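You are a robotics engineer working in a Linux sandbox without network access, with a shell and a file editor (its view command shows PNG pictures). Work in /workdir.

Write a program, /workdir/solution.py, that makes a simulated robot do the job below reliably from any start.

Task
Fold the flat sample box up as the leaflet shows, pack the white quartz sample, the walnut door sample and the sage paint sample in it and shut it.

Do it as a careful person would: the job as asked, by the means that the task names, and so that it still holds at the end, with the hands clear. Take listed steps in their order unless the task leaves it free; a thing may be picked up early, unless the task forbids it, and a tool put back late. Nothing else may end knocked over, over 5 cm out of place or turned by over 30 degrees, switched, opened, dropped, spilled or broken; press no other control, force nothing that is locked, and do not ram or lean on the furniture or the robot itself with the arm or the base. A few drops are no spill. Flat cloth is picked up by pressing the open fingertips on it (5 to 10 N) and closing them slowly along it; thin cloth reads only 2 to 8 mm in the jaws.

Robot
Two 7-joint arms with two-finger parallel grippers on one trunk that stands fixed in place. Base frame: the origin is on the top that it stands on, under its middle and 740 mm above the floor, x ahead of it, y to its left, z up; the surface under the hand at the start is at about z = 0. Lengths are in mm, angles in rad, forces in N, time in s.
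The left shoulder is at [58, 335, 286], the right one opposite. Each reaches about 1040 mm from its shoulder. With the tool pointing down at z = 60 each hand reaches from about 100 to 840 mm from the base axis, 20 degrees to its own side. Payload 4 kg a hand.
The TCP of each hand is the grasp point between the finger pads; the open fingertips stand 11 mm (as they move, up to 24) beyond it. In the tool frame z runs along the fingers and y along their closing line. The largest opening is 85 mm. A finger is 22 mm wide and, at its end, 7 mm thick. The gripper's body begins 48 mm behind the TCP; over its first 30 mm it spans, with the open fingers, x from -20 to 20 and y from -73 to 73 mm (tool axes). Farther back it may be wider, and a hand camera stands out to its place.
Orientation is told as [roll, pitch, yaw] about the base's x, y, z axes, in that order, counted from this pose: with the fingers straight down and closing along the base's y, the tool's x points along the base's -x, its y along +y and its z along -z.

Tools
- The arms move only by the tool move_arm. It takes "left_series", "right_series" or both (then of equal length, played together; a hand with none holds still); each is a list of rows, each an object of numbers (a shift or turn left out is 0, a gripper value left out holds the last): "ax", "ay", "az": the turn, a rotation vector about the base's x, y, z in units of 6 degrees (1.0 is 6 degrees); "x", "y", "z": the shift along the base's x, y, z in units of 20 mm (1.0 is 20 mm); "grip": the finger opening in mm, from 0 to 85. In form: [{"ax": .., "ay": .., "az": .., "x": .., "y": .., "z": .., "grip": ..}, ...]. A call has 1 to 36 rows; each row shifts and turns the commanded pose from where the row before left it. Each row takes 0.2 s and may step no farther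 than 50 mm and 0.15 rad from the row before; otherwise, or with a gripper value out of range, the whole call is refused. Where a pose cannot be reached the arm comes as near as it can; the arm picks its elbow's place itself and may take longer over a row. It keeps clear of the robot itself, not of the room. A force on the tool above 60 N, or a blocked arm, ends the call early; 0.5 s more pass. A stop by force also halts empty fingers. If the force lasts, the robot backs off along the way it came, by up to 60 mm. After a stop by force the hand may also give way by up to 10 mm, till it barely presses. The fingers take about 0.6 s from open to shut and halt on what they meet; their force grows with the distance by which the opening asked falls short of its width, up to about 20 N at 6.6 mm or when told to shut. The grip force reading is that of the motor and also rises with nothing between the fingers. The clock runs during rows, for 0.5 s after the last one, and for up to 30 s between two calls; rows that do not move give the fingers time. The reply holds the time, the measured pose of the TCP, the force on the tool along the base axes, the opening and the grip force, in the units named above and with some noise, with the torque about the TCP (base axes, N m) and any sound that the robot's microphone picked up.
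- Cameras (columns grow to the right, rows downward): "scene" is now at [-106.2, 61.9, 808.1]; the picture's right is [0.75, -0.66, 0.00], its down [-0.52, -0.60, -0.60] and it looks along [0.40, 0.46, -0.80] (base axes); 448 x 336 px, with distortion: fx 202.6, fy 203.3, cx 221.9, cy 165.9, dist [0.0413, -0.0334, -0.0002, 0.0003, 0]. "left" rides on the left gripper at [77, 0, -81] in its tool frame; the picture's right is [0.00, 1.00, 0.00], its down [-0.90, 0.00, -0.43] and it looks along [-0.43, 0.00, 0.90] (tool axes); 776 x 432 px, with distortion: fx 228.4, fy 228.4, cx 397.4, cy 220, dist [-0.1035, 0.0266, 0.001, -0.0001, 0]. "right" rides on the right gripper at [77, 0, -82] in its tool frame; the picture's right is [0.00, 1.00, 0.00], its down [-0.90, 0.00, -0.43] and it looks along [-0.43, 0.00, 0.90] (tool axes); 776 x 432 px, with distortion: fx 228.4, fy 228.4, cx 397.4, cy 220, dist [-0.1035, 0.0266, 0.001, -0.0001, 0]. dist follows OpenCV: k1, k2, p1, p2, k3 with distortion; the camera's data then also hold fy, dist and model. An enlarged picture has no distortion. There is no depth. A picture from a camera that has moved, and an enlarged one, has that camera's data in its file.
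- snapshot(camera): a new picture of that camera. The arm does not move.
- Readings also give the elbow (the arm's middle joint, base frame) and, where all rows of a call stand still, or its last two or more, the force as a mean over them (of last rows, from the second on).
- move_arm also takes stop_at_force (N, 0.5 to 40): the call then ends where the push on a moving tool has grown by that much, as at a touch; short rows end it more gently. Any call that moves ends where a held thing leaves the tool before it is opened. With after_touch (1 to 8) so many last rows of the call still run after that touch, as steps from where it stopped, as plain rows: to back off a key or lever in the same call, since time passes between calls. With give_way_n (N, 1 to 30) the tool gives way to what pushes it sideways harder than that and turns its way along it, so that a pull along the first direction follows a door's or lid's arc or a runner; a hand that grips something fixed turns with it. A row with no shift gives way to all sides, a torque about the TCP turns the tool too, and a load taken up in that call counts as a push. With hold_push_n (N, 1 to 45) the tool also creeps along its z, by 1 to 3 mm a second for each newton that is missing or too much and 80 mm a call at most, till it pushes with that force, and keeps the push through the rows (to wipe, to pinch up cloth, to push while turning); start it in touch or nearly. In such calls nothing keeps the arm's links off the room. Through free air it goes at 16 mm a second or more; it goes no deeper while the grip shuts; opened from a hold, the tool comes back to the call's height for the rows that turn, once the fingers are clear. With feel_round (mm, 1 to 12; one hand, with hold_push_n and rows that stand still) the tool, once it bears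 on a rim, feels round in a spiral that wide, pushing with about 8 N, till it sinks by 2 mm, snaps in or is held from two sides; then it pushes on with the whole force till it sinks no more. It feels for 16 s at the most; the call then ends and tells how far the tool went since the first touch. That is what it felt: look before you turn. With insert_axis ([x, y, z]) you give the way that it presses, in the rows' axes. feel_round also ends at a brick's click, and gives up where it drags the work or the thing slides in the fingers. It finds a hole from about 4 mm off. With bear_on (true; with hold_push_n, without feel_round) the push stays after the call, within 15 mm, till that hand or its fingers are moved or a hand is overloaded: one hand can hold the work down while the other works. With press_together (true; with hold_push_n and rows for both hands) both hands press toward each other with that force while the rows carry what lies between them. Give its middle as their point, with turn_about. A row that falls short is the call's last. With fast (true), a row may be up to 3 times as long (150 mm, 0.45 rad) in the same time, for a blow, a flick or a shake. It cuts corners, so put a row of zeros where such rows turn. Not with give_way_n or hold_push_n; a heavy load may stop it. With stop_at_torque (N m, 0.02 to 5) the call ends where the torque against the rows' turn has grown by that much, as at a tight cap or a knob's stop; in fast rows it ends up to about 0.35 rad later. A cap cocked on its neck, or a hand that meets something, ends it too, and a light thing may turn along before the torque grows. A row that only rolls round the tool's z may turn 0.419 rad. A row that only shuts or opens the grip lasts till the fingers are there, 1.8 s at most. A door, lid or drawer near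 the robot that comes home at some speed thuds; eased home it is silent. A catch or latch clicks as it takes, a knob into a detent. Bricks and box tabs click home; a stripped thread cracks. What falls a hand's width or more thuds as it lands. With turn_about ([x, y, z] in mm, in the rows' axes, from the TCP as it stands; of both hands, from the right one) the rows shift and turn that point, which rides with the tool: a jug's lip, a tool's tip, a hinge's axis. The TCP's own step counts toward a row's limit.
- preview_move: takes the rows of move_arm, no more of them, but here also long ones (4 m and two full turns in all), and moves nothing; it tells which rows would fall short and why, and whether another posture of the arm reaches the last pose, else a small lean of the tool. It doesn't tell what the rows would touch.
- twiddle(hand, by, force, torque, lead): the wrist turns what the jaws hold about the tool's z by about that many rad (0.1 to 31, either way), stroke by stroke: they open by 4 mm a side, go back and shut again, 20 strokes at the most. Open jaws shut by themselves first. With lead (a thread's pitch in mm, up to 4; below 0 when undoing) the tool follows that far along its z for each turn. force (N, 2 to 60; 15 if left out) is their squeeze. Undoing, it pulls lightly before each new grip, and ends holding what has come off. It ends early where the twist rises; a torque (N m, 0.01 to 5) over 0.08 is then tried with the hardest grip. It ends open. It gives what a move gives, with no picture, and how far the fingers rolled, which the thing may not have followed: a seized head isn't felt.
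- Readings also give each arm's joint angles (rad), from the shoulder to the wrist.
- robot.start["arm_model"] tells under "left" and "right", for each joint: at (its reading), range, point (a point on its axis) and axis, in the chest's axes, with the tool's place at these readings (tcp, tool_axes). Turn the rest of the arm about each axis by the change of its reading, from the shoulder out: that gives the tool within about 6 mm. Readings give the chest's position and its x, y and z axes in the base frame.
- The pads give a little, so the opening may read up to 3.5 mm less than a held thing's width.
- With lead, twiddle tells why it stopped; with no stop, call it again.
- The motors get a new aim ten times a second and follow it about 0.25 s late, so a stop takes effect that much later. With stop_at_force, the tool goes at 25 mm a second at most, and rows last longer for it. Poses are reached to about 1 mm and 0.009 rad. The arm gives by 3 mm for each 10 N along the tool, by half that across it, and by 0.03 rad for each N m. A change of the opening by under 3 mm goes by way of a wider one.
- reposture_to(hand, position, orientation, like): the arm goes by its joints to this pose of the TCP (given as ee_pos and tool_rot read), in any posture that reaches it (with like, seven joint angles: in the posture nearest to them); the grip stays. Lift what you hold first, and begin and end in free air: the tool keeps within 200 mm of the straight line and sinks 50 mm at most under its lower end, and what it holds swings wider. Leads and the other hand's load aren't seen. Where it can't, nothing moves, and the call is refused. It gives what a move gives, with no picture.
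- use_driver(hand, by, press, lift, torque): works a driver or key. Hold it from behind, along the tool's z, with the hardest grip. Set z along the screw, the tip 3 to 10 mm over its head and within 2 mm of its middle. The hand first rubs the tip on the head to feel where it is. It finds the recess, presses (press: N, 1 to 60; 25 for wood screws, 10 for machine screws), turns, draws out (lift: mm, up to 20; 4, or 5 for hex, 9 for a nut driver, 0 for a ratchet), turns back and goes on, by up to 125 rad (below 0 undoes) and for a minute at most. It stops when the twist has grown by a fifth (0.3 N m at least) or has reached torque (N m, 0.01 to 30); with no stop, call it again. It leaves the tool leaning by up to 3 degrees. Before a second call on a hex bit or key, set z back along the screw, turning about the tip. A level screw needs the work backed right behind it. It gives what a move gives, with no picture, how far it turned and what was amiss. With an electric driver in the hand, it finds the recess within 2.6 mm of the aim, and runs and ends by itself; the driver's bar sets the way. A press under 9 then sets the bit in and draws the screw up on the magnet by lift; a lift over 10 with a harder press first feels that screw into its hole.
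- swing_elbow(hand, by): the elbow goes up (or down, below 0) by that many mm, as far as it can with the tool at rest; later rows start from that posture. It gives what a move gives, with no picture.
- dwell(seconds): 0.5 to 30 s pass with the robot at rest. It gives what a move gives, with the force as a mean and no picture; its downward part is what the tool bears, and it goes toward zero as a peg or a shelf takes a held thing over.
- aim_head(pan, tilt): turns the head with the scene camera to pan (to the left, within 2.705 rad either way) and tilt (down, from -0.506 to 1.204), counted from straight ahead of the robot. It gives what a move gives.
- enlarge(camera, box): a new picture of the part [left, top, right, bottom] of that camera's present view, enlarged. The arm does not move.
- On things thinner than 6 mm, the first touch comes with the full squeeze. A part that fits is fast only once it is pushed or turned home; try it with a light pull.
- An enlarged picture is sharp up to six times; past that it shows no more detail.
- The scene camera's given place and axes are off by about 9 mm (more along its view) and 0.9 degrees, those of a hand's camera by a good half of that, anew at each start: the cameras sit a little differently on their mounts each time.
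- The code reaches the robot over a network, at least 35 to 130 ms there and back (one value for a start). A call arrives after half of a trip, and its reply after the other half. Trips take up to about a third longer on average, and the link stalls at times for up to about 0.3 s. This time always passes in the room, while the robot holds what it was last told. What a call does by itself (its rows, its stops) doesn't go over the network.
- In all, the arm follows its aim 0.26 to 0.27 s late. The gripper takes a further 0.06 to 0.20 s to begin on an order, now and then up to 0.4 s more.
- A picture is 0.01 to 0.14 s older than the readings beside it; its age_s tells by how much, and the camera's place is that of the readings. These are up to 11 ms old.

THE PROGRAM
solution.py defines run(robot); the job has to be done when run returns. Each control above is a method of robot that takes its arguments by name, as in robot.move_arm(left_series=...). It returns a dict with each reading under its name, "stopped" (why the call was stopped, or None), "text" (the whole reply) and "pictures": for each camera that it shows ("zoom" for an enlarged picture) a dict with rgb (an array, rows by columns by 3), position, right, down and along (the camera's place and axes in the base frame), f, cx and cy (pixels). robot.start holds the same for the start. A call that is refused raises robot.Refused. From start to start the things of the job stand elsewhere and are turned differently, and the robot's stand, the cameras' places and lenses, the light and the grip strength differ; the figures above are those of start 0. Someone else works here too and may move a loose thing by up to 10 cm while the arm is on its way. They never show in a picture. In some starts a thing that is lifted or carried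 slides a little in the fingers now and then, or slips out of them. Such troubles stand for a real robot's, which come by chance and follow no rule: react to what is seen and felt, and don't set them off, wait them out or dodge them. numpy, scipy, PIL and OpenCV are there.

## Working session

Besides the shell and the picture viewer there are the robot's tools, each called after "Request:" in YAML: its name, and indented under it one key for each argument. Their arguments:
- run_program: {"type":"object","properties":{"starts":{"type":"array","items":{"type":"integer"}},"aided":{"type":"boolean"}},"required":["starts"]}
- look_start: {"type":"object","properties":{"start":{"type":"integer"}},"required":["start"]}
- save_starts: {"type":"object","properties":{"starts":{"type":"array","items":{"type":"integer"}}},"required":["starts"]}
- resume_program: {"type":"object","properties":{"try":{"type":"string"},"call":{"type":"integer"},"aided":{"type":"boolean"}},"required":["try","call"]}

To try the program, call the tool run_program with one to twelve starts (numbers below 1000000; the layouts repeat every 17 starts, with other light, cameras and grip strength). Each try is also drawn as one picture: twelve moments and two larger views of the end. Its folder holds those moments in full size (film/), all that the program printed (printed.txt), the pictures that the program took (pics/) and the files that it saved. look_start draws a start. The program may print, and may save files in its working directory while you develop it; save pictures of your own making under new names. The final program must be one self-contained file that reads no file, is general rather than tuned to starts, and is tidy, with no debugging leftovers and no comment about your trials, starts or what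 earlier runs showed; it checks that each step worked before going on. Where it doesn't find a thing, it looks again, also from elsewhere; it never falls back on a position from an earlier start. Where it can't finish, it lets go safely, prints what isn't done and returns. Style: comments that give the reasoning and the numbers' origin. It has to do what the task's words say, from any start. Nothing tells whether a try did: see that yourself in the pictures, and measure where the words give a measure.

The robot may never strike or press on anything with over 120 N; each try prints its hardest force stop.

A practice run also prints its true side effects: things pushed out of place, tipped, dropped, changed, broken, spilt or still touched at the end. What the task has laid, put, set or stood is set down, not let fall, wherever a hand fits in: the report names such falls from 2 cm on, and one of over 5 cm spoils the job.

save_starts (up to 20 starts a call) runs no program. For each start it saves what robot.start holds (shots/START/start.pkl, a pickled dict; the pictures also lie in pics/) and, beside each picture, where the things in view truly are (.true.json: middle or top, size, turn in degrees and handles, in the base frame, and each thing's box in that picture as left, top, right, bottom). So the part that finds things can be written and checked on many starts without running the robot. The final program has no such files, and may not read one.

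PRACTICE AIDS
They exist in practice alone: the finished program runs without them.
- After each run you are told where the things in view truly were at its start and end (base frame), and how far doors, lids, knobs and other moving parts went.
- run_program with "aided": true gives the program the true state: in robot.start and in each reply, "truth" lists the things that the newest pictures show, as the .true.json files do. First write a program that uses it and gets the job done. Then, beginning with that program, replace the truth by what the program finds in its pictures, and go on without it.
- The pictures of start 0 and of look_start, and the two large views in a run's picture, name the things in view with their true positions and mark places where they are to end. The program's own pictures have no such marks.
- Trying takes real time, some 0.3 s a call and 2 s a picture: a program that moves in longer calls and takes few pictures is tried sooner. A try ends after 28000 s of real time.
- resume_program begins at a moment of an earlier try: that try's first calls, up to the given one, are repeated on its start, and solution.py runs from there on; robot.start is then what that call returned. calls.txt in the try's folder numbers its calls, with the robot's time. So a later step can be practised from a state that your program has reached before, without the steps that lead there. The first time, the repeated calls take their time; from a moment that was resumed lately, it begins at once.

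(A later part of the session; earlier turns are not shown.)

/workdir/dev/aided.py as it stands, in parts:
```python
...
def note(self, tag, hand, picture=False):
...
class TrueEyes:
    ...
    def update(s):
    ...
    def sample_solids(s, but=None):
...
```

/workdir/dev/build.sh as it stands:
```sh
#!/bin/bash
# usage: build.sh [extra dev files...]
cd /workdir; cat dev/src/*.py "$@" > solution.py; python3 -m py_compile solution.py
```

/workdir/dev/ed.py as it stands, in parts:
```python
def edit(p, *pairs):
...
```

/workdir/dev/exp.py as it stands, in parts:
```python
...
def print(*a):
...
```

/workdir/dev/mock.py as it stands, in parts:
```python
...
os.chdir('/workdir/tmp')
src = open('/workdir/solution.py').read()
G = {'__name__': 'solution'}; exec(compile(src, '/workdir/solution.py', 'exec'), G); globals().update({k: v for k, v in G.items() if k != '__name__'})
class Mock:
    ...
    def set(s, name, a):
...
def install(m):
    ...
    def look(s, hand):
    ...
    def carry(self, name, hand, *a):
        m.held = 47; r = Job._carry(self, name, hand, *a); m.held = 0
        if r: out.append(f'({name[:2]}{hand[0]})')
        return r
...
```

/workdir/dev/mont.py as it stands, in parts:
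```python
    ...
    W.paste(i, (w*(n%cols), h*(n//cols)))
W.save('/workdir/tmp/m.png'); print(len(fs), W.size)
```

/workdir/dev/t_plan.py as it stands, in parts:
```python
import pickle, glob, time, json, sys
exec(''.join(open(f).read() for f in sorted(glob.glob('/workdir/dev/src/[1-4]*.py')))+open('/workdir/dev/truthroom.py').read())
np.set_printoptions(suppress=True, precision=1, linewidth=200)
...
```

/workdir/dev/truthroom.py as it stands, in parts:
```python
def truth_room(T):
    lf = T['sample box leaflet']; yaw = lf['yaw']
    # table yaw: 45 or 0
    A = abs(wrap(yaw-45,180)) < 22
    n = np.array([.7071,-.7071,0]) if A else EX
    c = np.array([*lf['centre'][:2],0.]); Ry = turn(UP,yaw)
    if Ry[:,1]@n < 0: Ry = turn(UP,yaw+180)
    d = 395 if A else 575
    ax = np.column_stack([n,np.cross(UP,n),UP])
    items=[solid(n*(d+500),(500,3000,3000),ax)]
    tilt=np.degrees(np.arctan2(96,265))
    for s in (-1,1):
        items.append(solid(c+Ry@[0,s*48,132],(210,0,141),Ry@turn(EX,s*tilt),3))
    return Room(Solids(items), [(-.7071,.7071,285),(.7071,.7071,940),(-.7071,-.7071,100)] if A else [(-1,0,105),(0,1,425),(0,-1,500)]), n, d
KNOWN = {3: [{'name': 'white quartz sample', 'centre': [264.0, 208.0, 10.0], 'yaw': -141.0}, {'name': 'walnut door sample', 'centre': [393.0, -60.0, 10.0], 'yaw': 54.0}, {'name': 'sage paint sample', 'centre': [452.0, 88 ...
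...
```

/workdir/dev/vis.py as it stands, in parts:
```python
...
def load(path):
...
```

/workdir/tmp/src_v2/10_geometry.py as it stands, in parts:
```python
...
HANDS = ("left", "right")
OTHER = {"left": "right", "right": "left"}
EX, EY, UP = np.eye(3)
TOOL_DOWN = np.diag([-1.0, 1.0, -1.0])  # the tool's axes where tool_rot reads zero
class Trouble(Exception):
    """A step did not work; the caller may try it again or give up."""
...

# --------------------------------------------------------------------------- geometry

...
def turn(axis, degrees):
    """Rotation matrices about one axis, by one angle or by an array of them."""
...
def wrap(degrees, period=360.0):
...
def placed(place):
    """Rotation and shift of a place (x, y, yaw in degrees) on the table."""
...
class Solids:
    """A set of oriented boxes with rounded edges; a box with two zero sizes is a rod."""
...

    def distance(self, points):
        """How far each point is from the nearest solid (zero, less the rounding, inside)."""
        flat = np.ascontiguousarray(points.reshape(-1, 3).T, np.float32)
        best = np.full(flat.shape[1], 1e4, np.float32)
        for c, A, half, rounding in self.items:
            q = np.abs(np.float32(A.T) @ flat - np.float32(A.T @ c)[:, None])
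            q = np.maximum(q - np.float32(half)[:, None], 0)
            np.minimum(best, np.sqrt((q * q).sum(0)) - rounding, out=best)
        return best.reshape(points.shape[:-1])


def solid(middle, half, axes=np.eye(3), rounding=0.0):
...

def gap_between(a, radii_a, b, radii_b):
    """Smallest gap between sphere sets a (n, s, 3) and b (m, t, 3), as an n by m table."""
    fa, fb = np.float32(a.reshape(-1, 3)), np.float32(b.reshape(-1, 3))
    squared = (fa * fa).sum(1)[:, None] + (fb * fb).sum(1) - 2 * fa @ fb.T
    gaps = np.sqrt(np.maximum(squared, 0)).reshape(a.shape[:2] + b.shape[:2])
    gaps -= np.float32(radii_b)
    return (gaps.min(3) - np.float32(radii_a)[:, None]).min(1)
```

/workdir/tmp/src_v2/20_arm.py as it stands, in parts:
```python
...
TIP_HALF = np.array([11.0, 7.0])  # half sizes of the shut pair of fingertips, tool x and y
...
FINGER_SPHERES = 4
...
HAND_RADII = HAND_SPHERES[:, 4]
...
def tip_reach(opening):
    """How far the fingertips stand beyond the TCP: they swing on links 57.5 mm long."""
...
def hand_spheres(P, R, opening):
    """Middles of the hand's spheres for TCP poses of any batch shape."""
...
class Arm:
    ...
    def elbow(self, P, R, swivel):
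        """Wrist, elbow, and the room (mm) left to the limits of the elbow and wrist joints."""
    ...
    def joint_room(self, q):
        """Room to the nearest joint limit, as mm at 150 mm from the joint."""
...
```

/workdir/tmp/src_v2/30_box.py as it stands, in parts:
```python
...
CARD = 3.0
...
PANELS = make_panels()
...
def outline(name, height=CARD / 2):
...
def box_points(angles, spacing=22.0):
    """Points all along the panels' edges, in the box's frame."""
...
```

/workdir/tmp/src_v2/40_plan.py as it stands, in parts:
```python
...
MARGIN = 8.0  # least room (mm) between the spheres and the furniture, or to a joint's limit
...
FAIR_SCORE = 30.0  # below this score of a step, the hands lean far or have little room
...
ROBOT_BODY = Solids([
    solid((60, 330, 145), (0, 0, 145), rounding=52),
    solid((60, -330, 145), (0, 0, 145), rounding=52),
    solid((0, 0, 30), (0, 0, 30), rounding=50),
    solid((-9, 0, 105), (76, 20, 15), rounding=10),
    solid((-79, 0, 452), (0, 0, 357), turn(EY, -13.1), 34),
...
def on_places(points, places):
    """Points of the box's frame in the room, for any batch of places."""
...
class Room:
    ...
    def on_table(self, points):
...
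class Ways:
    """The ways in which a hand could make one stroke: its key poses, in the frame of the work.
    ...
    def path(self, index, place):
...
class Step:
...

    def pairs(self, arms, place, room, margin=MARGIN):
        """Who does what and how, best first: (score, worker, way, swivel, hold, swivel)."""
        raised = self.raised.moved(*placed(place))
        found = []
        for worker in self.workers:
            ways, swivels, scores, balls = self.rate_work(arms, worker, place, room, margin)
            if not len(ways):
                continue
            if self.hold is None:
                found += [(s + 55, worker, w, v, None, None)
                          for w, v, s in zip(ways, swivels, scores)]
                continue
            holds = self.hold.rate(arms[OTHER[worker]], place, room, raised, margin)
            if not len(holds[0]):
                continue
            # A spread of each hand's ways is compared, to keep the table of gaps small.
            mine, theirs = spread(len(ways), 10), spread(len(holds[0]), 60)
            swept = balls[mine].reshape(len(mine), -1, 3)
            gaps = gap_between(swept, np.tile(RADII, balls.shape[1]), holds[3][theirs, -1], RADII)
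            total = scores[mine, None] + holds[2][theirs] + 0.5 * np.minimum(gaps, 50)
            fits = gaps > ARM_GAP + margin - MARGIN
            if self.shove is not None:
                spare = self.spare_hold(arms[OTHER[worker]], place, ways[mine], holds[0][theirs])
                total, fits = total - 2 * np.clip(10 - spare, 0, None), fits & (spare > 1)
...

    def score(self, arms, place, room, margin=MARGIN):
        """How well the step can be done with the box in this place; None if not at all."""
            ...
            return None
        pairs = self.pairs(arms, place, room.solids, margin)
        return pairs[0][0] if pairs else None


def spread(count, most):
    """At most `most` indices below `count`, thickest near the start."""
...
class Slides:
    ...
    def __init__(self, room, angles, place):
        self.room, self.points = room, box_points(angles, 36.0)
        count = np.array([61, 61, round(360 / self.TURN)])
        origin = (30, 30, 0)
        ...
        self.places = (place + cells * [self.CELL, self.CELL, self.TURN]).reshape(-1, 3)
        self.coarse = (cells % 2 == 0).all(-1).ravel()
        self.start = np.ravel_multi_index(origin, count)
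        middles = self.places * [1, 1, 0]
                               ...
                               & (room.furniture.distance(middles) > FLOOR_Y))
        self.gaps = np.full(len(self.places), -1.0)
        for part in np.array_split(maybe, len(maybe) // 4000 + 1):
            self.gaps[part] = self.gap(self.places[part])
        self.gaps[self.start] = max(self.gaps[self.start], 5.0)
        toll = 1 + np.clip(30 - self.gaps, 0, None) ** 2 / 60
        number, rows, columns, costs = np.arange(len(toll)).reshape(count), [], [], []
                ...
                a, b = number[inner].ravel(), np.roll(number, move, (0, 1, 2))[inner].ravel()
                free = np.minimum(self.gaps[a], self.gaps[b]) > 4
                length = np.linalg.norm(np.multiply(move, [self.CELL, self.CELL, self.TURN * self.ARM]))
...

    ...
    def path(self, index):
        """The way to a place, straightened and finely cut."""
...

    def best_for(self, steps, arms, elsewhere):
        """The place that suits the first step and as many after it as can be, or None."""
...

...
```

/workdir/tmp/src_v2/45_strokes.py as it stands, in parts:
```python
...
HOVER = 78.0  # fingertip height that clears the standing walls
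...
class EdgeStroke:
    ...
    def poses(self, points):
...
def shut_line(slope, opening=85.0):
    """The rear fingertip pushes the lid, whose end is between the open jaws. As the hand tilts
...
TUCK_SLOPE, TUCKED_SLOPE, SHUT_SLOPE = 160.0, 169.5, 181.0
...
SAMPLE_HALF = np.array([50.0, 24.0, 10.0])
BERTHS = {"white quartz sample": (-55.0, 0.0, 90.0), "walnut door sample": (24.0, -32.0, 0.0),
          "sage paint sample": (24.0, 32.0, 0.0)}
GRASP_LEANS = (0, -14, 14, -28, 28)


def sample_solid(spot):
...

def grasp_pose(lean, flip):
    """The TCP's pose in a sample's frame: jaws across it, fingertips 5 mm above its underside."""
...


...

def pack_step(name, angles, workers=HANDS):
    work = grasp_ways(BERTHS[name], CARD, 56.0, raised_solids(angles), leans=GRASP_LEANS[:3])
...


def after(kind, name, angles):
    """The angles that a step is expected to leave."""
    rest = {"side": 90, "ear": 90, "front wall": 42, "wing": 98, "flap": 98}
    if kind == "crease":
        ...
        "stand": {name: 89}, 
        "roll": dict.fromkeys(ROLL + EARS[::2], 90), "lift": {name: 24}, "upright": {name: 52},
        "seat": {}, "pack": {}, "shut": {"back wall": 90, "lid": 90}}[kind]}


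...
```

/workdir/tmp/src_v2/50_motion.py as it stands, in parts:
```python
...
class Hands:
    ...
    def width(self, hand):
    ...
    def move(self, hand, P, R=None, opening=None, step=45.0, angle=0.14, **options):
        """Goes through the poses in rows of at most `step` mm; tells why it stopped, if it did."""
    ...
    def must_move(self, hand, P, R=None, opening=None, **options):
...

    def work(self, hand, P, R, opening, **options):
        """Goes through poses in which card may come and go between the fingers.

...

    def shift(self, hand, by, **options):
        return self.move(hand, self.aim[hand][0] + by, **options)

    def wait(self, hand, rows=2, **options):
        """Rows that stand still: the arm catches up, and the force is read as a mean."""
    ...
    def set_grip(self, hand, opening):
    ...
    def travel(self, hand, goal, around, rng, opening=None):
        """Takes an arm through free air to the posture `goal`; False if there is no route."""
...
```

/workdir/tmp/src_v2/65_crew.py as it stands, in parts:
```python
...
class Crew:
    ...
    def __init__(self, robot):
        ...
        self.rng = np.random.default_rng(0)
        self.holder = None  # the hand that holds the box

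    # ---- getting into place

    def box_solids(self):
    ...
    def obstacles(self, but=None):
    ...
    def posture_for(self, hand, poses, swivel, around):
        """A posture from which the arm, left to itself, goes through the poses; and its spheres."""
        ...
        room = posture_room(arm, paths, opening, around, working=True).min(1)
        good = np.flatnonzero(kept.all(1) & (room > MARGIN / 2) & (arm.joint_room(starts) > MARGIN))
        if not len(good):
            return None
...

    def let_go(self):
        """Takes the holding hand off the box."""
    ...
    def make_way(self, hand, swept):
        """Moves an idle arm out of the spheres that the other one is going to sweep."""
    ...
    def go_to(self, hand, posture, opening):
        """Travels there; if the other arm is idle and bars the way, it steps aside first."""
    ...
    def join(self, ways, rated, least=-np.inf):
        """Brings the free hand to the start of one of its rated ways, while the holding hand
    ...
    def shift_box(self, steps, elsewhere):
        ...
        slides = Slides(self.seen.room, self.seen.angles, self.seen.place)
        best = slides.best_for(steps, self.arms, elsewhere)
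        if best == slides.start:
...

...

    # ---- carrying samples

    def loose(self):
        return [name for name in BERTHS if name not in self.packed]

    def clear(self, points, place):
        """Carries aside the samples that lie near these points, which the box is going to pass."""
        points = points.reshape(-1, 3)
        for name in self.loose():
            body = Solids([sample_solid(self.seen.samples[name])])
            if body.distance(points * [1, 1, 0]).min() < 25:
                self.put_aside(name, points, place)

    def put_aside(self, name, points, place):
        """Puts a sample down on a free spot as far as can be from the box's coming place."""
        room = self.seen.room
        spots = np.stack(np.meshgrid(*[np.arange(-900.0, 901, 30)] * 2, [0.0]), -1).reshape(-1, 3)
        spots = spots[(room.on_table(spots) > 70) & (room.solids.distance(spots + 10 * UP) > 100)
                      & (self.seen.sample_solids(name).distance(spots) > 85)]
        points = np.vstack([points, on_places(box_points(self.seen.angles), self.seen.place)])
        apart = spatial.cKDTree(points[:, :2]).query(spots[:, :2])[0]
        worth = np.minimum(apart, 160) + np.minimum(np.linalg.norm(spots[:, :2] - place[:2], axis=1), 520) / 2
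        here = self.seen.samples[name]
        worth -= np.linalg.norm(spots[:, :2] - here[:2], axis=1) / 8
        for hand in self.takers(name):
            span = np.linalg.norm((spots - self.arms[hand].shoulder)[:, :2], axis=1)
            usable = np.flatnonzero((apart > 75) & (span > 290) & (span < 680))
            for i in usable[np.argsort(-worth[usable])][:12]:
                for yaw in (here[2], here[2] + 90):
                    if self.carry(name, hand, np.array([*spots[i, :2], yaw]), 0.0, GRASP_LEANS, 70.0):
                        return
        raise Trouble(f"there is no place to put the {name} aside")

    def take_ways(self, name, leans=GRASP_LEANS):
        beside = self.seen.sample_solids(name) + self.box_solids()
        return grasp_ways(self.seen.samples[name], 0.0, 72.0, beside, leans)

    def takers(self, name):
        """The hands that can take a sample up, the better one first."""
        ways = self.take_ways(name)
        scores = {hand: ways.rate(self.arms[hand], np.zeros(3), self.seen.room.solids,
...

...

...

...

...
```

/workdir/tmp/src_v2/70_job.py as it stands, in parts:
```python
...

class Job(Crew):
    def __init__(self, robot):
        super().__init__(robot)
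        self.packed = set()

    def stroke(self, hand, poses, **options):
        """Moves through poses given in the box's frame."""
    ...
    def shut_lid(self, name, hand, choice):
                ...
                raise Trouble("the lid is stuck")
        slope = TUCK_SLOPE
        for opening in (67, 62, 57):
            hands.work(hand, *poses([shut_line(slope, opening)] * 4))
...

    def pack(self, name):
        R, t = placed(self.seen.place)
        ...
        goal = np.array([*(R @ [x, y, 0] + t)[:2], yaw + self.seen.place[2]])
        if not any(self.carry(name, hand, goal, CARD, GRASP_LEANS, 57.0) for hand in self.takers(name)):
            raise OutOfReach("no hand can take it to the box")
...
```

```bash
cd /workdir && nproc && python3 - <<'E'
from dev.ed import edit
edit('50_motion.py',
 (('    def work(self','    def shift(self'), '''    def glide(self, hand, P, R, opening, **options):
        """A move in which card may come and go between the fingers.

        The robot stops when it does, as if it had dropped something; the path then goes on.
        """
        for _ in range(8):
            why = self.move(hand, P, R, opening, **options)
            if not why or "left the tool" not in why:
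                break
            P, R, opening = P[self.passed:], R[self.passed:], opening[self.passed:]
        return why

    def work(self, hand, P, R, opening, **options):
        why = self.glide(hand, P, R, opening, **options)
        if why:
            raise Trouble(f"the {hand} hand was stopped: {why}")

'''))
edit('70_job.py',
 (('        slope = TUCK_SLOPE\n','    def pack(self'), '''        for slope, opening in ((TUCK_SLOPE, 65), (164, 59)):
            hands.work(hand, *poses([shut_line(slope, opening)] * 4))
            self.note(f"squeezed {opening}", hand)
            if not hands.glide(hand, *poses([shut_line(TUCKED_SLOPE, opening)]), step=2.5,
                               stop_at_force=5.0):
                break
        else:
            raise Trouble("its flap does not go in")
        self.note("lowered", hand)
        hands.glide(hand, *poses([shut_line(a, opening) for a in (175, SHUT_SLOPE)]), step=2.5,
                    stop_at_force=10.0)
        hands.wait(hand, 28)
        self.note("pressed", hand)
        hands.move(hand, hands.aim[hand][0] + np.outer([10, 90], UP), step=20.0)

'''))
edit('45_strokes.py', ('"wing": 98, "flap": 98}','"wing": 98, "flap": 80}'), ('"lift": {name: 24}, "upright": {name: 52},','"lift": {name: 13}, "upright": {name: 36},'))
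E
python3 - <<'E'
import json,glob,collections
N=collections.Counter()
for k in sorted(glob.glob('/workdir/shots/*/'),key=lambda s:int(s.split('/')[-2])):
    T={}
    for f in glob.glob(k+'pics/*.true.json'):
        for x in json.load(open(f))['things']: T[x['name']]=x
    for n,x in T.items():
        if 'now' not in x: N[(n,tuple(x.get('size',[])),x.get('centre',[0,0,0])[2])]+=1
for k,v in sorted(N.items()): print(k,v)
E
dev/build.sh dev/truthroom.py dev/aided.py dev/run1.py && cd /workdir && timeout 560 python3 -m cProfile -o tmp/prof.out dev/mock.py 9 && python3 -c "
import pstats,glob;pstats.Stats(glob.glob('/workdir/tmp/**/prof.out',recursive=True)[0]).sort_stats('cumtime').print_stats(28)" | cut -c1-150 | tail -32
```

```text
2
('flat sample box', (183.0, 193.0, 3.0), 2.0) 16
('flat sample box inside', (156.0, 156.0), 0) 16
('sage paint sample', (100.0, 48.0, 20.0), 10.0) 16
('sample box leaflet', (420.0, 193.0, 265.0), 133.0) 16
('walnut door sample', (100.0, 48.0, 20.0), 10.0) 16
('white quartz sample', (100.0, 48.0, 20.0), 10.0) 16
9 (sal) crr54 crl94 [505,-7,-27] ear148 ear164 str170 ear193 eal233 stl256 crr307 ror339 se-358 [590,78,-27] crl400 crl432 crr473 lil519 upl571 (whl) pa-592 (wal) pa-611 (sal) pa-626 !!shut lid: the left hand was stopped: out of reach (mock) calls 341 cpu 230

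   ncalls  tottime  percall  cumtime  percall filename:lineno(function)
    530/1    0.014    0.000  233.088  233.088 {built-in method builtins.exec}
        1    0.001    0.001  233.088  233.088 dev/mock.py:1(<module>)
        1    0.000    0.000  230.076  230.076 /workdir/solution.py:1927(run)
       20    0.006    0.000  230.064   11.503 dev/mock.py:49(do)
       20    0.006    0.000  230.019   11.501 /workdir/solution.py:1815(do)
        2    0.000    0.000  193.220   96.610 /workdir/solution.py:1431(shift_box)
     6076    0.176    0.000  187.406    0.031 /workdir/solution.py:506(score)
        2    0.076    0.038  186.721   93.361 /workdir/solution.py:658(best_for)
     3316    0.123    0.000  186.470    0.056 /workdir/solution.py:660(rate)
     4465    2.134    0.000  183.272    0.041 /workdir/solution.py:477(pairs)
     3921   65.941    0.017   99.871    0.025 /workdir/solution.py:85(gap_between)
    13522   11.360    0.001   77.207    0.006 /workdir/solution.py:425(rate)
     8854    0.296    0.000   50.156    0.006 /workdir/solution.py:462(rate_work)
    67729   41.921    0.001   49.616    0.001 /workdir/solution.py:70(distance)
  1453285   41.848    0.000   41.848    0.000 {method 'reduce' of 'numpy.ufunc' objects}
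   137960    0.302    0.000   34.795    0.000 {method 'min' of 'numpy.ndarray' objects}
       17    0.002    0.000   19.270    1.134 /workdir/solution.py:1374(take_places)
    40783    6.141    0.000   18.228    0.000 /workdir/solution.py:192(elbow)
    20605    1.906    0.000   17.566    0.001 /workdir/solution.py:173(step)
       42    0.008    0.000   16.112    0.384 /workdir/solution.py:1196(travel)
       32    0.003    0.000   15.122    0.473 /workdir/solution.py:1329(go_to)
      188    0.089    0.000   11.838    0.063 /workdir/solution.py:1099(move)
      209    0.003    0.000   10.073    0.048 /workdir/solution.py:1917(move_arm)
      209    0.259    0.001   10.069    0.048 dev/mock.py:24(move_arm)
    23102    5.619    0.000    9.172    0.000 /workdir/solution.py:157(forward)
     6100    0.373    0.000    9.010    0.001 /workdir/solution.py:385(box_gap)
```

```bash
cd /workdir && python3 - <<'E'
from dev.ed import edit
edit('10_geometry.py',
 (('def gap_between',None), '''def gap_between(a, radii_a, b, radii_b):
    """Smallest gap between sphere sets a (n, s, 3) and b (m, t, 3), as an n by m table."""
    fa, fb = np.float32(a.reshape(-1, 3)), np.float32(np.swapaxes(b, 0, 1))
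    own, best = (fa * fa).sum(1), np.full((len(b), len(fa)), 1e4, np.float32)
    for centres, radius in zip(fb, np.float32(radii_b)):
        squared = centres @ (-2 * fa.T) + own + (centres * centres).sum(1)[:, None]
        np.minimum(best, np.sqrt(np.abs(squared)) - radius, out=best)
    return (best.reshape(len(b), len(a), -1) - np.float32(radii_a)).min(2).T
'''))
edit('40_plan.py',
 ('def pairs(self, arms, place, room, margin=MARGIN):','def pairs(self, arms, place, room, margin=MARGIN, most=10):'),
 ('spread(len(ways), 10), spread(len(holds[0]), 60)','spread(len(ways), most), spread(len(holds[0]), 6 * most)'),
 ('''    def score(self, arms, place, room, margin=MARGIN):''','''    def score(self, arms, place, room, margin=MARGIN, most=10):'''),
 ('pairs = self.pairs(arms, place, room.solids, margin)','pairs = self.pairs(arms, place, room.solids, margin, most)'),
 (('    def best_for(self',None), '''    def best_for(self, steps, arms, elsewhere, rng):
        """The place that suits the first step and as many after it as can be, or None.

        Places are drawn by lot until some dozens suit; from the best of these it climbs on.
        """
        worth = {}

        def rate(index):
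            if index not in worth:
                scores = []
                for step in steps if allowed[index] else ():
                    score = step.score(arms, self.places[index], self.room, 2 * MARGIN, 6)
                    if score is None or scores and score < FAIR_SCORE:
                        break
                    scores.append(score)
                worth[index] = (7 * len(scores) + min(scores) + np.mean(scores) / 2
                                - self.costs[index] / 60 if scores else -np.inf)
            return worth[index]

        allowed = np.isfinite(self.costs) & (self.gaps > 14) & (self.costs >= 50 * elsewhere)
        suited = []
        for index in [self.start, *rng.permutation(np.flatnonzero(allowed))[:2500]]:
            if rate(index) > -np.inf:
                suited.append(index)
                if len(suited) == 70:
                    break
        for best in sorted(suited, key=rate)[-3:]:
            for stride in (2, 2, 2, 1, 1):
                cell = np.unravel_index(best, self.count)
                near = cell + stride * np.vstack([np.eye(3, dtype=int), -np.eye(3, dtype=int)])
                best = max([best, *np.ravel_multi_index(near.T, self.count, ("clip", "clip", "wrap"))], key=rate)
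        return max(worth, key=rate) if suited else None
'''),
 ("        self.coarse = (cells % 2 == 0).all(-1).ravel()\n",""),
 ("        count = np.array([61, 61, round(360 / self.TURN)])","        count = self.count = np.array([61, 61, round(360 / self.TURN)])"))
edit('65_crew.py', ('slides.best_for(steps, self.arms, elsewhere)','slides.best_for(steps, self.arms, elsewhere, self.rng)'))
E
cat > dev/mockall.sh <<'E'
#!/bin/bash
# usage: mockall.sh starts...
cd /workdir; cp solution.py tmp/mock_solution.py
printf '%s\n' "$@" | xargs -P2 -I{} sh -c 'python3 dev/mock.py {} 2>&1 | tail -4' 
E
chmod +x dev/mockall.sh
python3 - <<'E'
s=open('/workdir/dev/mock.py').read()
s=s.replace("src = open('/workdir/solution.py').read()","src = open('/workdir/tmp/mock_solution.py').read().replace(\"open('log.txt'\", f\"open('mock{sys.argv[1]}.txt'\")")
s=s.replace("compile(src, '/workdir/solution.py'","compile(src, '/workdir/tmp/mock_solution.py'")
open('/workdir/dev/mock.py','w').write(s)
E
dev/build.sh dev/truthroom.py dev/aided.py dev/run1.py && time dev/mockall.sh 9 0 1 2 3 4 5 6
```

```text
9 (sal) crr54 crl94 [505,-7,-27] ear148 ear164 str170 ear193 eal238 stl260 crr311 ror344 se-362 [632,64,-27] crl402 crl438 crr473 lir514 upl572 (whl) pa-592 (wal) pa-610 (sal) pa-624 !!shut lid: the left hand was stopped: out of reach (mock) calls 342 cpu 52
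0 (sal) crr66 [531,-23,-21] crl126 ear171 ear191 str201 ear221 eal257 stl285 crr323 ror370 se-390 [588,5,-6] crl429 crl471 crr510 lil550 upl594 (whl) pa-618 (wal) pa-635 (sal) pa-651 sh-687 calls 366 cpu 55
1 (sar) crr56 !!crease left side: there is no place on the table where the arms can get at it !!crease left side: there is no place on the table where the arms can get at it !!crease left side: there is no place on the table where the arms can get at it calls 38 cpu 12
2 (sal) crr53 (wal) [523,-41,-23] crl113 ear160 ear180 str191 ear210 eal252 stl269 (whl) crr319 ror364 se-383 [580,100,-23] crl421 crl456 crr491 lil532 upl586 (whl) pa-606 (wal) pa-626 (sal) pa-643 !!shut lid: the left hand was stopped: out of reach (mock) calls 360 cpu 58
4 crr39 crl81 (wal) [507,-30,-22] ear162 ear182 str193 ear213 eal240 stl246 crr287 ror317 se-337 !!crease lid flap: the left hand was stopped: out of reach (mock) crr401 crr435 crr473 lir507 upr546 !!pack white quartz sample: no hand can take it to the box [479,54,-165] (whl) pa-595 (wal) pa-631 !!pack sage paint sample: no hand can take it to the box [507,26,-157] (sal) pa-678 sh-711 calls 382 cpu 81
3 crr34 !!crease left side: there is no place to put the white quartz sample aside (whr) (war) !!crease left side: there is no place to put the sage paint sample aside (sar) [211,-64,-289] [282,47,-346] crl194 eal219 ear258 str270 ear290 eal324 str350 crr374 (wal) !!roll front wall: there is no place to put the sage paint sample aside !!roll front wall: there is no place to put the sage paint sample aside (sar) [382,227,-294] ror487 se-512 crl544 crl591 crl634 lil675 upl719 !!pack white quartz sample: no hand can take it to the box [382,227,-309] !!pack white quartz sample: no hand can take it to the box [382,227,-294] !!pack white quartz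 sample: no hand can take it to the box calls 392 cpu 187
5 (whl) crr57 crl101 ear144 ear164 str174 ear194 eal236 stl255 crr297 ror345 se-366 [310,16,-165] crr422 crr460 crr501 lir528 upr570 !!pack white quartz sample: no hand can take it to the box (whl) [565,-12,-165] (whl) pa-631 (wal) pa-655 (sal) pa-678 sh-710 calls 375 cpu 61
6 crr30 crl70 (wal) (sal) [486,16,-32] ear164 (whl) ear226 str236 ear256 eal292 stl306 crr354 ror385 se-404 !!crease lid flap: there is no place to put the white quartz sample aside [614,115,-25] crl448 crl484 crr518 lil559 upl610 (whl) pa-629 (wal) pa-648 (sal) pa-668 sh-712 calls 385 cpu 77
real	5m32.864s
user	9m28.998s
sys	0m9.319s
```

```bash
cd /workdir && (dev/mockall.sh 7 8 10 11 12 14 15 16 > tmp/mock_b.txt &) ; cat > dev/topview.py <<'E'
import sys, json, glob; sys.path.insert(0,'/workdir')
import numpy as np, cv2
G={}; exec(''.join(open(f).read() for f in sorted(glob.glob('/workdir/dev/src/[1-4]*.py')))+open('/workdir/dev/truthroom.py').read(),G); globals().update(G)
tiles=[]
for k in map(int,sys.argv[1:]):
    T={}
    for f in glob.glob(f'/workdir/shots/{k}/pics/*.true.json'):
        for x in json.load(open(f))['things']: T[x['name']]=x
    room,_,_=truth_room(T); S=0.3
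    xs=np.arange(-400,1100,1/S); ys=np.arange(1100,-600,-1/S); X,Y=np.meshgrid(xs,ys); pts=np.stack([X,Y,0*X+10],-1)
    im=np.full(X.shape+(3,),255,np.uint8); im[room.on_table(pts)>0]=200; im[room.furniture.distance(pts)<=0]=(90,120,150); im[room.furniture.distance(pts+[0,0,240])<=10]=(0,0,150); im[ROBOT_BODY.distance(pts)<=0]=0
    px=lambda p:np.int32(np.round(np.stack([(p[...,0]+400)*S,(1100-p[...,1])*S],-1)))
    b=T['flat sample box']; pl=np.array([*b['centre'][:2],b['yaw']-90.])
    for n in PANELS: cv2.polylines(im,[px(on_places(outline(n),pl))],True,(0,100,200))
    for n,c in zip(BERTHS,((255,0,255),(0,50,100),(0,150,0))):
        cv2.fillPoly(im,[px(on_places(np.array([(50,24,0),(50,-24,0),(-50,-24,0),(-50,24,0.)]),np.array([*T[n]['centre'][:2],T[n]['yaw']])))],c)
    for s in (330,-330):
        for r in (250,700): cv2.circle(im,tuple(map(int,px(np.array([60.,s])))),int(r*S),(255,150,0) if s>0 else (0,0,255))
    cv2.putText(im,str(k),(5,20),0,0.7,0,2); tiles.append(im)
while len(tiles)%4: tiles.append(tiles[0]*0)
cv2.imwrite('/workdir/tmp/m.png',np.vstack([np.hstack(tiles[i:i+4]) for i in range(0,len(tiles),4)]))
E
python3 dev/topview.py 1 3 5 6 0 2 4 9
```

```text
(no output)
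```

View /workdir/tmp/m.png

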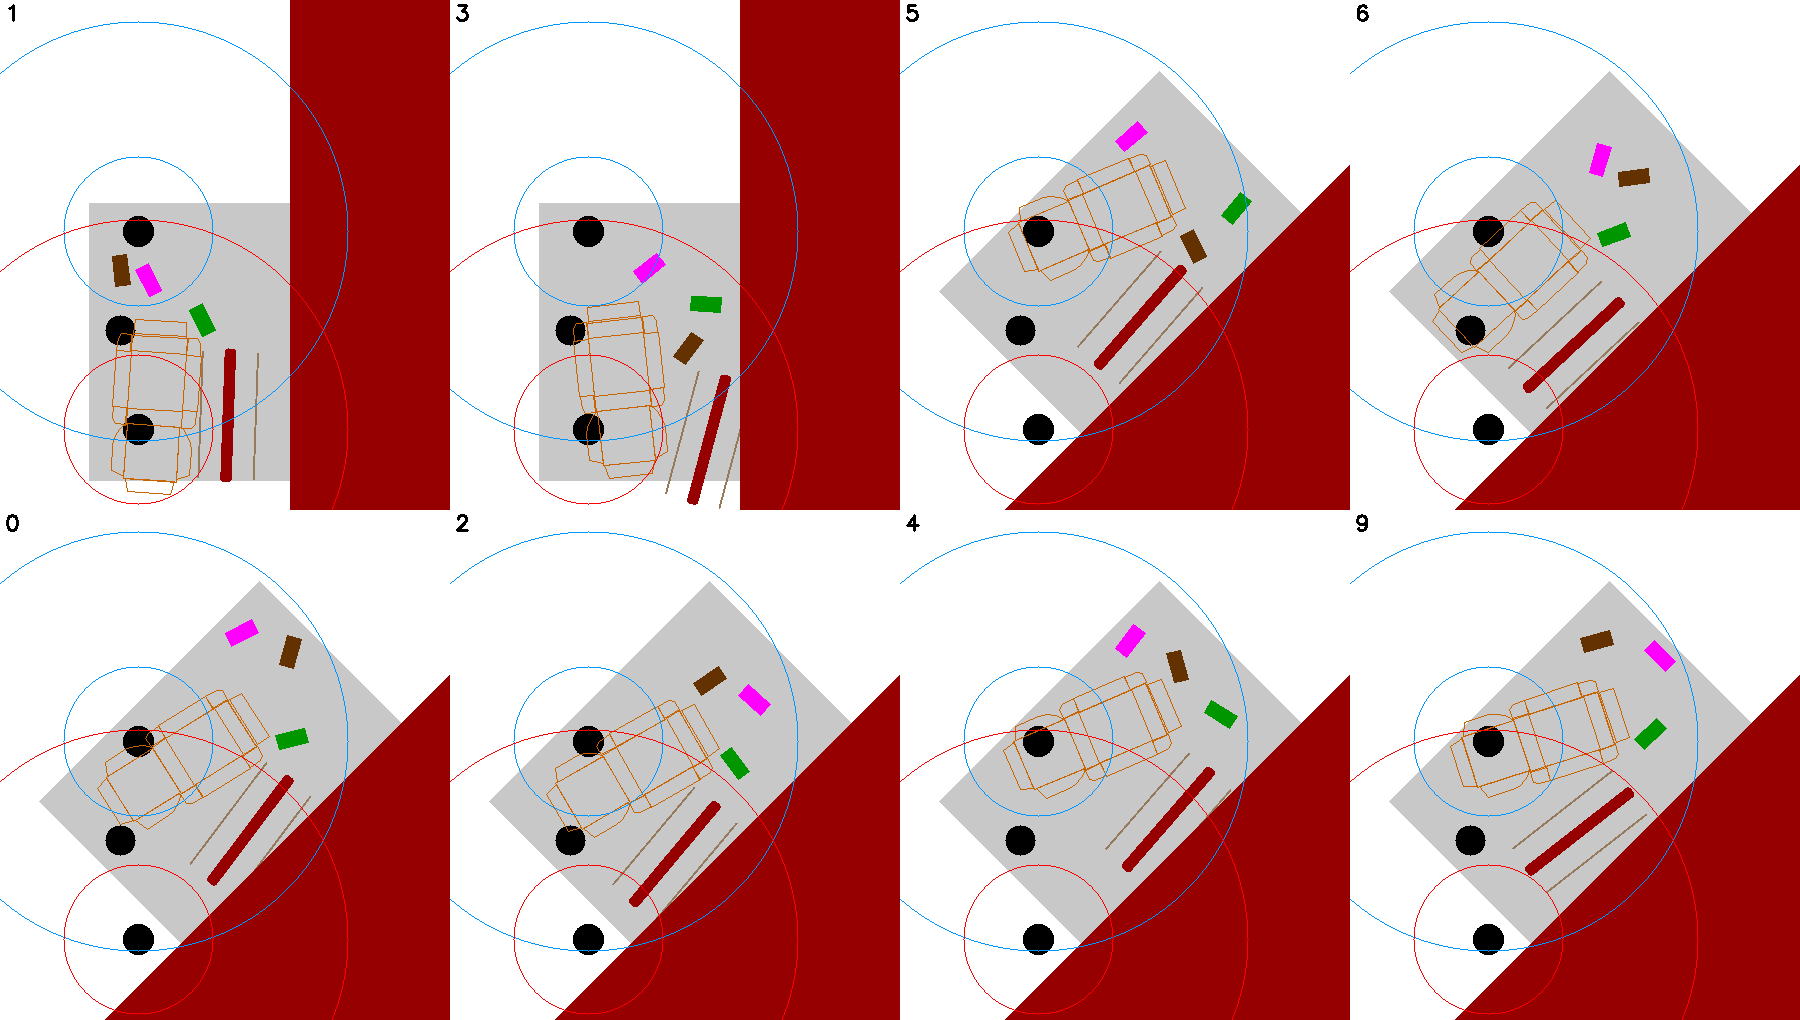

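```bash
cd /workdir && python3 - <<'E'
from dev.ed import edit
edit('dev/truthroom.py', ("(-.7071,-.7071,100)]","(-.7071,-.7071,550)]"), ("(0,-1,500)]","(0,-1,1000)]"))
edit('65_crew.py',
 ("        good = np.flatnonzero(kept.all(1) & (room > MARGIN / 2) & (arm.joint_room(starts) > MARGIN))\n",
  "        spare = np.minimum(arm.joint_room(paths).min(1), arm.joint_room(starts))\n        good = np.flatnonzero(kept.all(1) & (room > MARGIN / 2) & (spare > MARGIN))\n"),
 (('    # ---- carrying samples',None), '''    # ---- carrying samples

    def clear(self, points, place):
        """Carries aside the samples that lie near these points, which the box is going to pass."""
        points = points.reshape(-1, 3)
        for name in BERTHS:
            body = Solids([sample_solid(self.seen.samples[name])])
            if name not in self.packed and body.distance(points * [1, 1, 0]).min() < 22:
                self.put_aside(name, points, place)

    def put_aside(self, name, points, place):
        """Puts a sample down on a free spot, well away from the box's coming place."""
        room, here = self.seen.room, self.seen.samples[name]
        spots = np.stack(np.meshgrid(*[np.arange(-900.0, 901, 25)] * 2, [0.0]), -1).reshape(-1, 3)
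        spots = spots[(room.on_table(spots) > 70) & (room.solids.distance(spots + 10 * UP) > 90)
                      & (self.seen.sample_solids(name).distance(spots) > 85)]
        points = np.vstack([points, on_places(box_points(self.seen.angles), self.seen.place)])
        apart = spatial.cKDTree(points[:, :2]).query(spots[:, :2])[0]
        worth = (np.minimum(apart, 160) - np.linalg.norm(spots[:, :2] - here[:2], axis=1) / 8
                 + np.minimum(np.linalg.norm(spots[:, :2] - place[:2], axis=1), 520) / 2)
        goals = []
        for hand in self.takers(name):
            span = np.linalg.norm((spots - self.arms[hand].shoulder)[:, :2], axis=1)
            left = np.flatnonzero((apart > 80) & (span > 290) & (span < 680))
            while len(left):
                best = left[np.argmax(worth[left])]
                goals.append((worth[best], hand, spots[best, :2]))
                left = left[np.linalg.norm(spots[left] - spots[best], axis=1) > 70]
        goals = sorted(goals, key=lambda goal: -goal[0])[:14]
        for low, (_, hand, spot), turned in itertools.product((True, False), goals, (0, 90)):
            if self.carry(name, hand, np.array([*spot, here[2] + turned]), 0.0, 70.0, low):
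                return
        raise Trouble(f"there is no place to put the {name} aside")

    def grasps(self, name, hand, spot, floor, opening):
        """The ways for a hand to hold a sample on this spot: {(lean, flip): (score, swivel)}."""
        box = self.box_solids()
        ways = grasp_ways(spot, floor, opening, self.seen.sample_solids(name) + box)
        numbers, swivels, scores, _ = ways.rate(self.arms[hand], np.zeros(3), self.seen.room.solids,
                                                box, MARGIN)
        return {ways.choices[n]: (score, swivel)
                for n, swivel, score in reversed(list(zip(numbers, swivels, scores)))}

    def takers(self, name):
        """The hands that can take a sample up, the better one first."""
        found = {hand: self.grasps(name, hand, self.seen.samples[name], 0.0, 72.0) for hand in HANDS}
        return sorted((hand for hand in HANDS if found[hand]),
                      key=lambda hand: max(found[hand].values()), reverse=True)

    def carry_line(self, name, goal, floor, via):
        """Places and heights of a sample on its way: low, but over whatever lies between."""
        start = self.seen.samples[name]
        corners = np.array([start[:2], via, goal[:2]])
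        gone = np.r_[0, np.cumsum(np.linalg.norm(np.diff(corners, axis=0), axis=1) + 1)]
        t = np.linspace(0, 1, int(np.hypot(gone[-1], 2 * (goal - start)[2]) / 15) + 3)
        line = np.column_stack([*(np.interp(t, gone / gone[-1], c) for c in corners.T),
                                start[2] + t * (goal - start)[2]])
        body = on_places(np.array(list(itertools.product((-52, -26, 0, 26, 52), (-36, 0, 36), [0]))), line)
        around = self.obstacles(name) + self.box_solids()
        levels = np.array([16.0, 34.0, 67.0])
        free = np.array([np.minimum(around.distance(body + z * UP),
                                    around.distance(body + (z + 25) * UP)).min(1) > 11 for z in levels])
        if not free[-1].all() or self.seen.room.on_table(line).min() < 30:
            return None
        heights = ndimage.maximum_filter1d(levels[free.argmax(0)], 5, mode="nearest")
        return np.vstack([line[0], line, line[-1]]), np.r_[0, heights, floor]

    def plan_carry(self, name, hand, goal, floor, release, low):
        """A grasp that suits both ends, the goal's turn for it, the postures and the way between.

        A low way goes through one point on the table. Else the arm travels, as it does empty.
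        """
        arm, room, box = self.arms[hand], self.seen.room.solids, self.box_solids()
        start = self.seen.samples[name]
        least = start[2] + wrap(goal[2] - start[2], 180)
        takes, options = self.grasps(name, hand, start, 0.0, 72.0), []
        for yaw in (least, least - 180 * np.sign(least - start[2] + 1e-6)):
            end = np.array([*goal[:2], yaw])
            puts = self.grasps(name, hand, end, floor, release)
            options += [(takes[grasp][0] + puts[grasp][0] - abs(yaw - start[2]) / 20, grasp, end,
                         takes[grasp][1], puts[grasp][1]) for grasp in takes if grasp in puts]
        options = sorted(options, key=lambda option: -option[0])[:8]
        if not low:
            for _, grasp, end, *swivels in options:
                found = [self.posture_for(hand, (*grasp_poses([spot] * 2, [HIGH, z], *grasp), [56.0] * 2),
                                          swivel, room)
                         for spot, z, swivel in zip((start, end), (0, floor), swivels)]
                if all(found):
                    return grasp, end, found[0][0], np.vstack([f[1] for f in found]), found[1][0]
            return None
        ring = np.vstack([(turn(UP, np.arange(0, 360, 30.0)) @ EX)[:, :2] * r for r in (170, 260)])
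        vias = np.vstack([(start + goal)[:2] / 2, goal[:2] + ring, start[:2] + ring])
        vias = vias[np.argsort(np.linalg.norm(vias - start[:2], axis=1)
                               + np.linalg.norm(vias - goal[:2], axis=1))]
        routes, tries = {}, 0
        for i, (_, grasp, end, swivel, _) in itertools.product(range(len(vias)), options):
            if (i, end[2]) not in routes:
                routes[i, end[2]] = self.carry_line(name, end, floor, vias[i])
            if routes[i, end[2]] and tries < 12:
                line, heights = routes[i, end[2]]
                P, R = grasp_poses([start, *line, end], [HOVER, *heights, HOVER], *grasp)
                balls = hand_spheres(P, R, 56.0)
                if (arm.elbow(P, R, swivel)[2].min() > MARGIN
                        and (box.distance(balls) - HAND_RADII)[:, FINGER_SPHERES:].min() > -3
                        and (room.distance(balls) - HAND_RADII).min() > MARGIN):
                    found, tries = self.posture_for(hand, (P, R, 56.0), swivel, room), tries + 1
                    if found:
                        return grasp, end, *found, vias[i]
        return None

    def carry(self, name, hand, goal, floor, release, low):
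        """Takes a sample to `goal` on a floor of that height; False if this hand cannot."""
        plan = self.plan_carry(name, hand, goal, floor, release, low)
        if not plan:
            return False
        grasp, end, posture, swept, between = plan
        hands, start = self.hands, self.seen.samples[name].copy()
        self.let_go()
        self.make_way(OTHER[hand], swept[::2])
        self.go_to(hand, posture, 72.0)
        self.seen.look(hand)
        spot = self.seen.samples[name]
        spot[2] = start[2] + wrap(spot[2] - start[2], 180)
        route = low and self.carry_line(name, end, floor, between)
        if np.linalg.norm(spot - start) > 25 or low and not route:
            raise Moved(f"the {name} has been moved")
        hands.must_move(hand, *grasp_poses([spot] * 2, [45, 0], *grasp), 72, step=18.0)
        hands.set_grip(hand, 0)
        self.note("grasped", hand)
        if abs(hands.width(hand) - 2 * SAMPLE_HALF[1] + 1.5) > 4:
            raise Trouble(f"the jaws did not shut on the {name}")
        if low:
            hands.must_move(hand, *grasp_poses(route[0][1:-1], route[1][1:-1], *grasp), step=18.0)
        else:
            hands.must_move(hand, *grasp_poses([spot], [HIGH], *grasp), step=25.0)
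            table = Solids([solid(-500 * UP, (3000, 3000, 500))])
            if not hands.travel(hand, between, (self.around(hand) + table).grown(SAMPLE_HALF[0]), self.rng):
                end, floor = spot, 0.0
        P, R = grasp_poses([end] * 3, [floor + 12, floor - 4, floor + HOVER], *grasp)
        hands.must_move(hand, P[0], R[0], step=18.0)
        hands.move(hand, P[1], step=4.0, stop_at_force=4.0)
        self.note("down", hand)
        hands.set_grip(hand, release)
        self.seen.samples[name] = end
        hands.must_move(hand, P[2], step=25.0)
        self.seen.look(hand)
        return end is not spot
'''))
edit('10_geometry.py', ('''    def distance(self, points):''','''    def grown(self, by):
        return Solids((c, A, h, r + by) for c, A, h, r in self.items)

    def distance(self, points):'''),
 ('''# --------------------------------------------------------------------------- geometry''','''class Moved(Trouble):
    """A thing is not where it was when the hand set out for it."""


# --------------------------------------------------------------------------- geometry'''))
edit('45_strokes.py', (('def grasp_pose(','def pack_step'), '''def grasp_poses(spots, heights, lean, flip):
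    """The TCP's poses for a sample held at these spots and heights: the jaws across it, the
    fingertips 5 mm above its underside."""
    R = turn(UP, 90 - 90 * flip) @ turn(EY, lean) @ TOOL_DOWN
    P = (5 + abs(R[2, 0]) * TIP_HALF[0]) * UP - tip_reach(48) * R[:, 2]
    turned, shift = placed(spots)
    return turned @ P + shift + np.outer(heights, UP), turned @ R


def grasp_ways(spot, floor, opening, beside, leans=GRASP_LEANS):
    """Ways to take a sample up from a spot, or to put it down there."""
    return Ways(lambda *grasp: (*grasp_poses([spot] * 2, [floor + HOVER, floor], *grasp), [opening] * 2),
                [(abs(lean) * 0.5, (lean, flip)) for lean in leans for flip in (1, -1)],
                beside, room=0.0)


'''), ("GRASP_LEANS = (0, -14, 14, -28, 28)\n","GRASP_LEANS = (0, -14, 14, -28, 28)\nHIGH = 120.0  # a sample is lifted this far if there is no low way for it\n"))
edit('70_job.py', ('''        if not any(self.carry(name, hand, goal, CARD, GRASP_LEANS, 57.0) for hand in self.takers(name)):''','''        if not any(self.carry(name, hand, goal, CARD, 57.0, low)
                   for low in (True, False) for hand in self.takers(name)):'''),
 ('''class Job(Crew):
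    def __init__(self, robot):
        super().__init__(robot)
        self.packed = set()

''','''class Job(Crew):
'''))
edit('65_crew.py', ("        self.holder = None  # the hand that holds the box\n","        self.holder = None  # the hand that holds the box\n        self.packed = set()\n"))
edit('40_plan.py', ("        self.gaps[self.start] = max(self.gaps[self.start], 5.0)\n", "        least = min(4.0, self.gaps[self.start] - 1.5)  # it may begin nearly touching something\n"),
 ("self.gaps = np.full(len(self.places), -1.0)","self.gaps = np.full(len(self.places), -99.0)"),
 ("np.minimum(self.gaps[a], self.gaps[b]) > 4","np.minimum(self.gaps[a], self.gaps[b]) > least"),
 ("toll = 1 + np.clip(30 - self.gaps, 0, None) ** 2 / 60","toll = 1 + np.clip(30 - self.gaps, 0, None) ** 2 / 60 + 40 * (self.gaps < 4)"))
E
sed -i "s/if r: out.append(f'({name\[:2\]}{hand\[0\]})')/if r: out.append(f'({name[:2]}{hand[0]}{\"\" if a[-1] else \"^\"})')/" dev/mock.py
sleep 120; cat tmp/mock_b.txt
```

```text
8 (whl) crr73 crl121 (sal) [495,-98,-125] ear204 ear222 str231 eal274 ear311 str346 crl391 rol421 se-444 (wal) !!crease lid flap: there is no place to put the sage paint sample aside [594,86,-28] crl511 crl541 crr578 lil620 upl666 (whl) pa-689 (wal) pa-707 (sal) pa-724 !!shut lid: the left hand was stopped: out of reach (mock) calls 381 cpu 87
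7 (whl) crr72 (sal) [549,56,-37] crl147 ear186 ear205 str216 ear236 eal264 stl288 crr322 (whl) !!roll front wall: there is no place to put the walnut door sample aside !!roll front wall: there is no place to put the walnut door sample aside (whr) (wal) [521,-114,38] ror453 se-472 crl507 crr548 crl596 lil642 [479,13,16] upl706 !!pack white quartz sample: no hand can take it to the box [578,28,16] !!pack white quartz sample: no hand can take it to the box [563,70,16] !!pack white quartz sample: no hand can take it to the box calls 394 cpu 123
11 crr42 (whl) (wal) (sal) [529,-68,-18] crl141 ear184 ear204 str214 ear234 eal267 stl290 crr334 ror356 se-389 [288,3,-160] crr437 crr469 crl512 lir544 upr583 !!pack white quartz sample: no hand can take it to the box !!pack white quartz sample: there is no place to put the white quartz sample aside !!pack white quartz sample: no hand can take it to the box calls 315 cpu 80
10 crr41 (whl) [539,-67,-18] crl109 ear148 ear169 str179 ear199 eal238 stl275 crr315 ror337 se-371 !!crease lid flap: the right arm finds no place to wait in [737,18,-10] crl419 crl452 crr490 !!lift back wall: there is no place to put the sage paint sample aside !!lift back wall: there is no place to put the sage paint sample aside !!lift back wall: there is no place to put the sage paint sample aside calls 275 cpu 133
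12 crr31 crl74 (whl) [490,-86,-130] ear159 ear176 str184 eal225 ear254 str291 crl334 rol371 se-396 (wal) [603,84,-25] crl473 crl508 crr549 lil585 upl631 (whl) pa-651 (wal) pa-668 (sal) pa-693 sh-738 calls 380 cpu 50
```

```bash
cd /workdir && pkill -f mockall; pkill xargs; pkill -f dev/mock.py; dev/build.sh dev/truthroom.py dev/aided.py dev/run1.py && (nohup dev/mockall.sh 1 3 7 10 11 4 5 6 8 2 9 0 12 14 15 16 > tmp/mock_b.txt 2>&1 &) ; python3 - <<'E'
from PIL import Image, ImageDraw
ks=[0,1,3,5,7,8,11,16]
W=Image.new('RGB',(1800,1010))
for n,k in enumerate(ks):
    x,y=(n%2)*900,(n//2)*252
    W.paste(Image.open(f'/workdir/shots/{k}/pics/000_scene.png').convert('RGB').resize((336,252)),(x,y))
    W.paste(Image.open(f'/workdir/shots/{k}/pics/000_left.png').convert('RGB').resize((280,156)),(x+336,y))
    W.paste(Image.open(f'/workdir/shots/{k}/pics/000_right.png').convert('RGB').resize((280,156)),(x+616,y))
    ImageDraw.Draw(W).text((x+340,y+160),str(k),fill=(255,255,0))
W.save('/workdir/tmp/m.png')
E
cat shots/0/pics/000_left.json; echo; cat shots/0/pics/000_scene.json; python3 -c "
import pickle; s=pickle.load(open('/workdir/shots/0/start.pkl','rb')); print(s.keys()); print({k:(v if k!='rgb' else v.shape) for k,v in s['pictures']['left'].items()}); print(s['head pan, tilt'])"
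```

```text
{"position": [367.8, 607.4, 368.9], "right": [-0.0003, 1.0, 0.0011], "down": [0.9032, -0.0003, 0.4293], "along": [0.4293, 0.0011, -0.9032], "f": 228.4, "cx": 397.4, "cy": 220.0, "fy": 228.4, "dist": [-0.1035, 0.0266, 0.001, -0.0001, 0], "model": "radial", "age_s": 0.042}
{"position": [-106.2, 61.9, 808.1], "right": [0.7549, -0.6559, 0.0], "down": [-0.5225, -0.6014, -0.6044], "along": [0.3964, 0.4562, -0.7967], "f": 202.6, "cx": 221.9, "cy": 165.9, "fy": 203.3, "dist": [0.0413, -0.0334, -0.0002, 0.0003, 0], "model": "radial", "age_s": 0.037}dict_keys(['stopped', 'text', 'time_s', 'left_ee_pos', 'left_tool_rot', 'left_ft_force', 'left_wrist_torque', 'left_grip_width', 'left_gripper_force', 'left_joint angles', 'left_elbow', 'right_ee_pos', 'right_tool_rot', 'right_ft_force', 'right_wrist_torque', 'right_grip_width', 'right_gripper_force', 'right_joint angles', 'right_elbow', 'chest position', 'chest axes', 'head pan, tilt', 'pictures', 'arm_model'])
{'position': array([367.8, 607.4, 368.9]), 'right': array([-3.0e-04,  1.0e+00,  1.1e-03]), 'down': array([ 9.032e-01, -3.000e-04,  4.293e-01]), 'along': array([ 0.4293,  0.0011, -0.9032]), 'f': 228.4, 'cx': 397.4, 'cy': 220.0, 'fy': 228.4, 'dist': array([-1.035e-01,  2.660e-02,  1.000e-03, -1.000e-04,  0.000e+00]), 'model': 'radial', 'age_s': 0.042, 'rgb': (432, 776, 3)}
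[0.855, 0.922]
```

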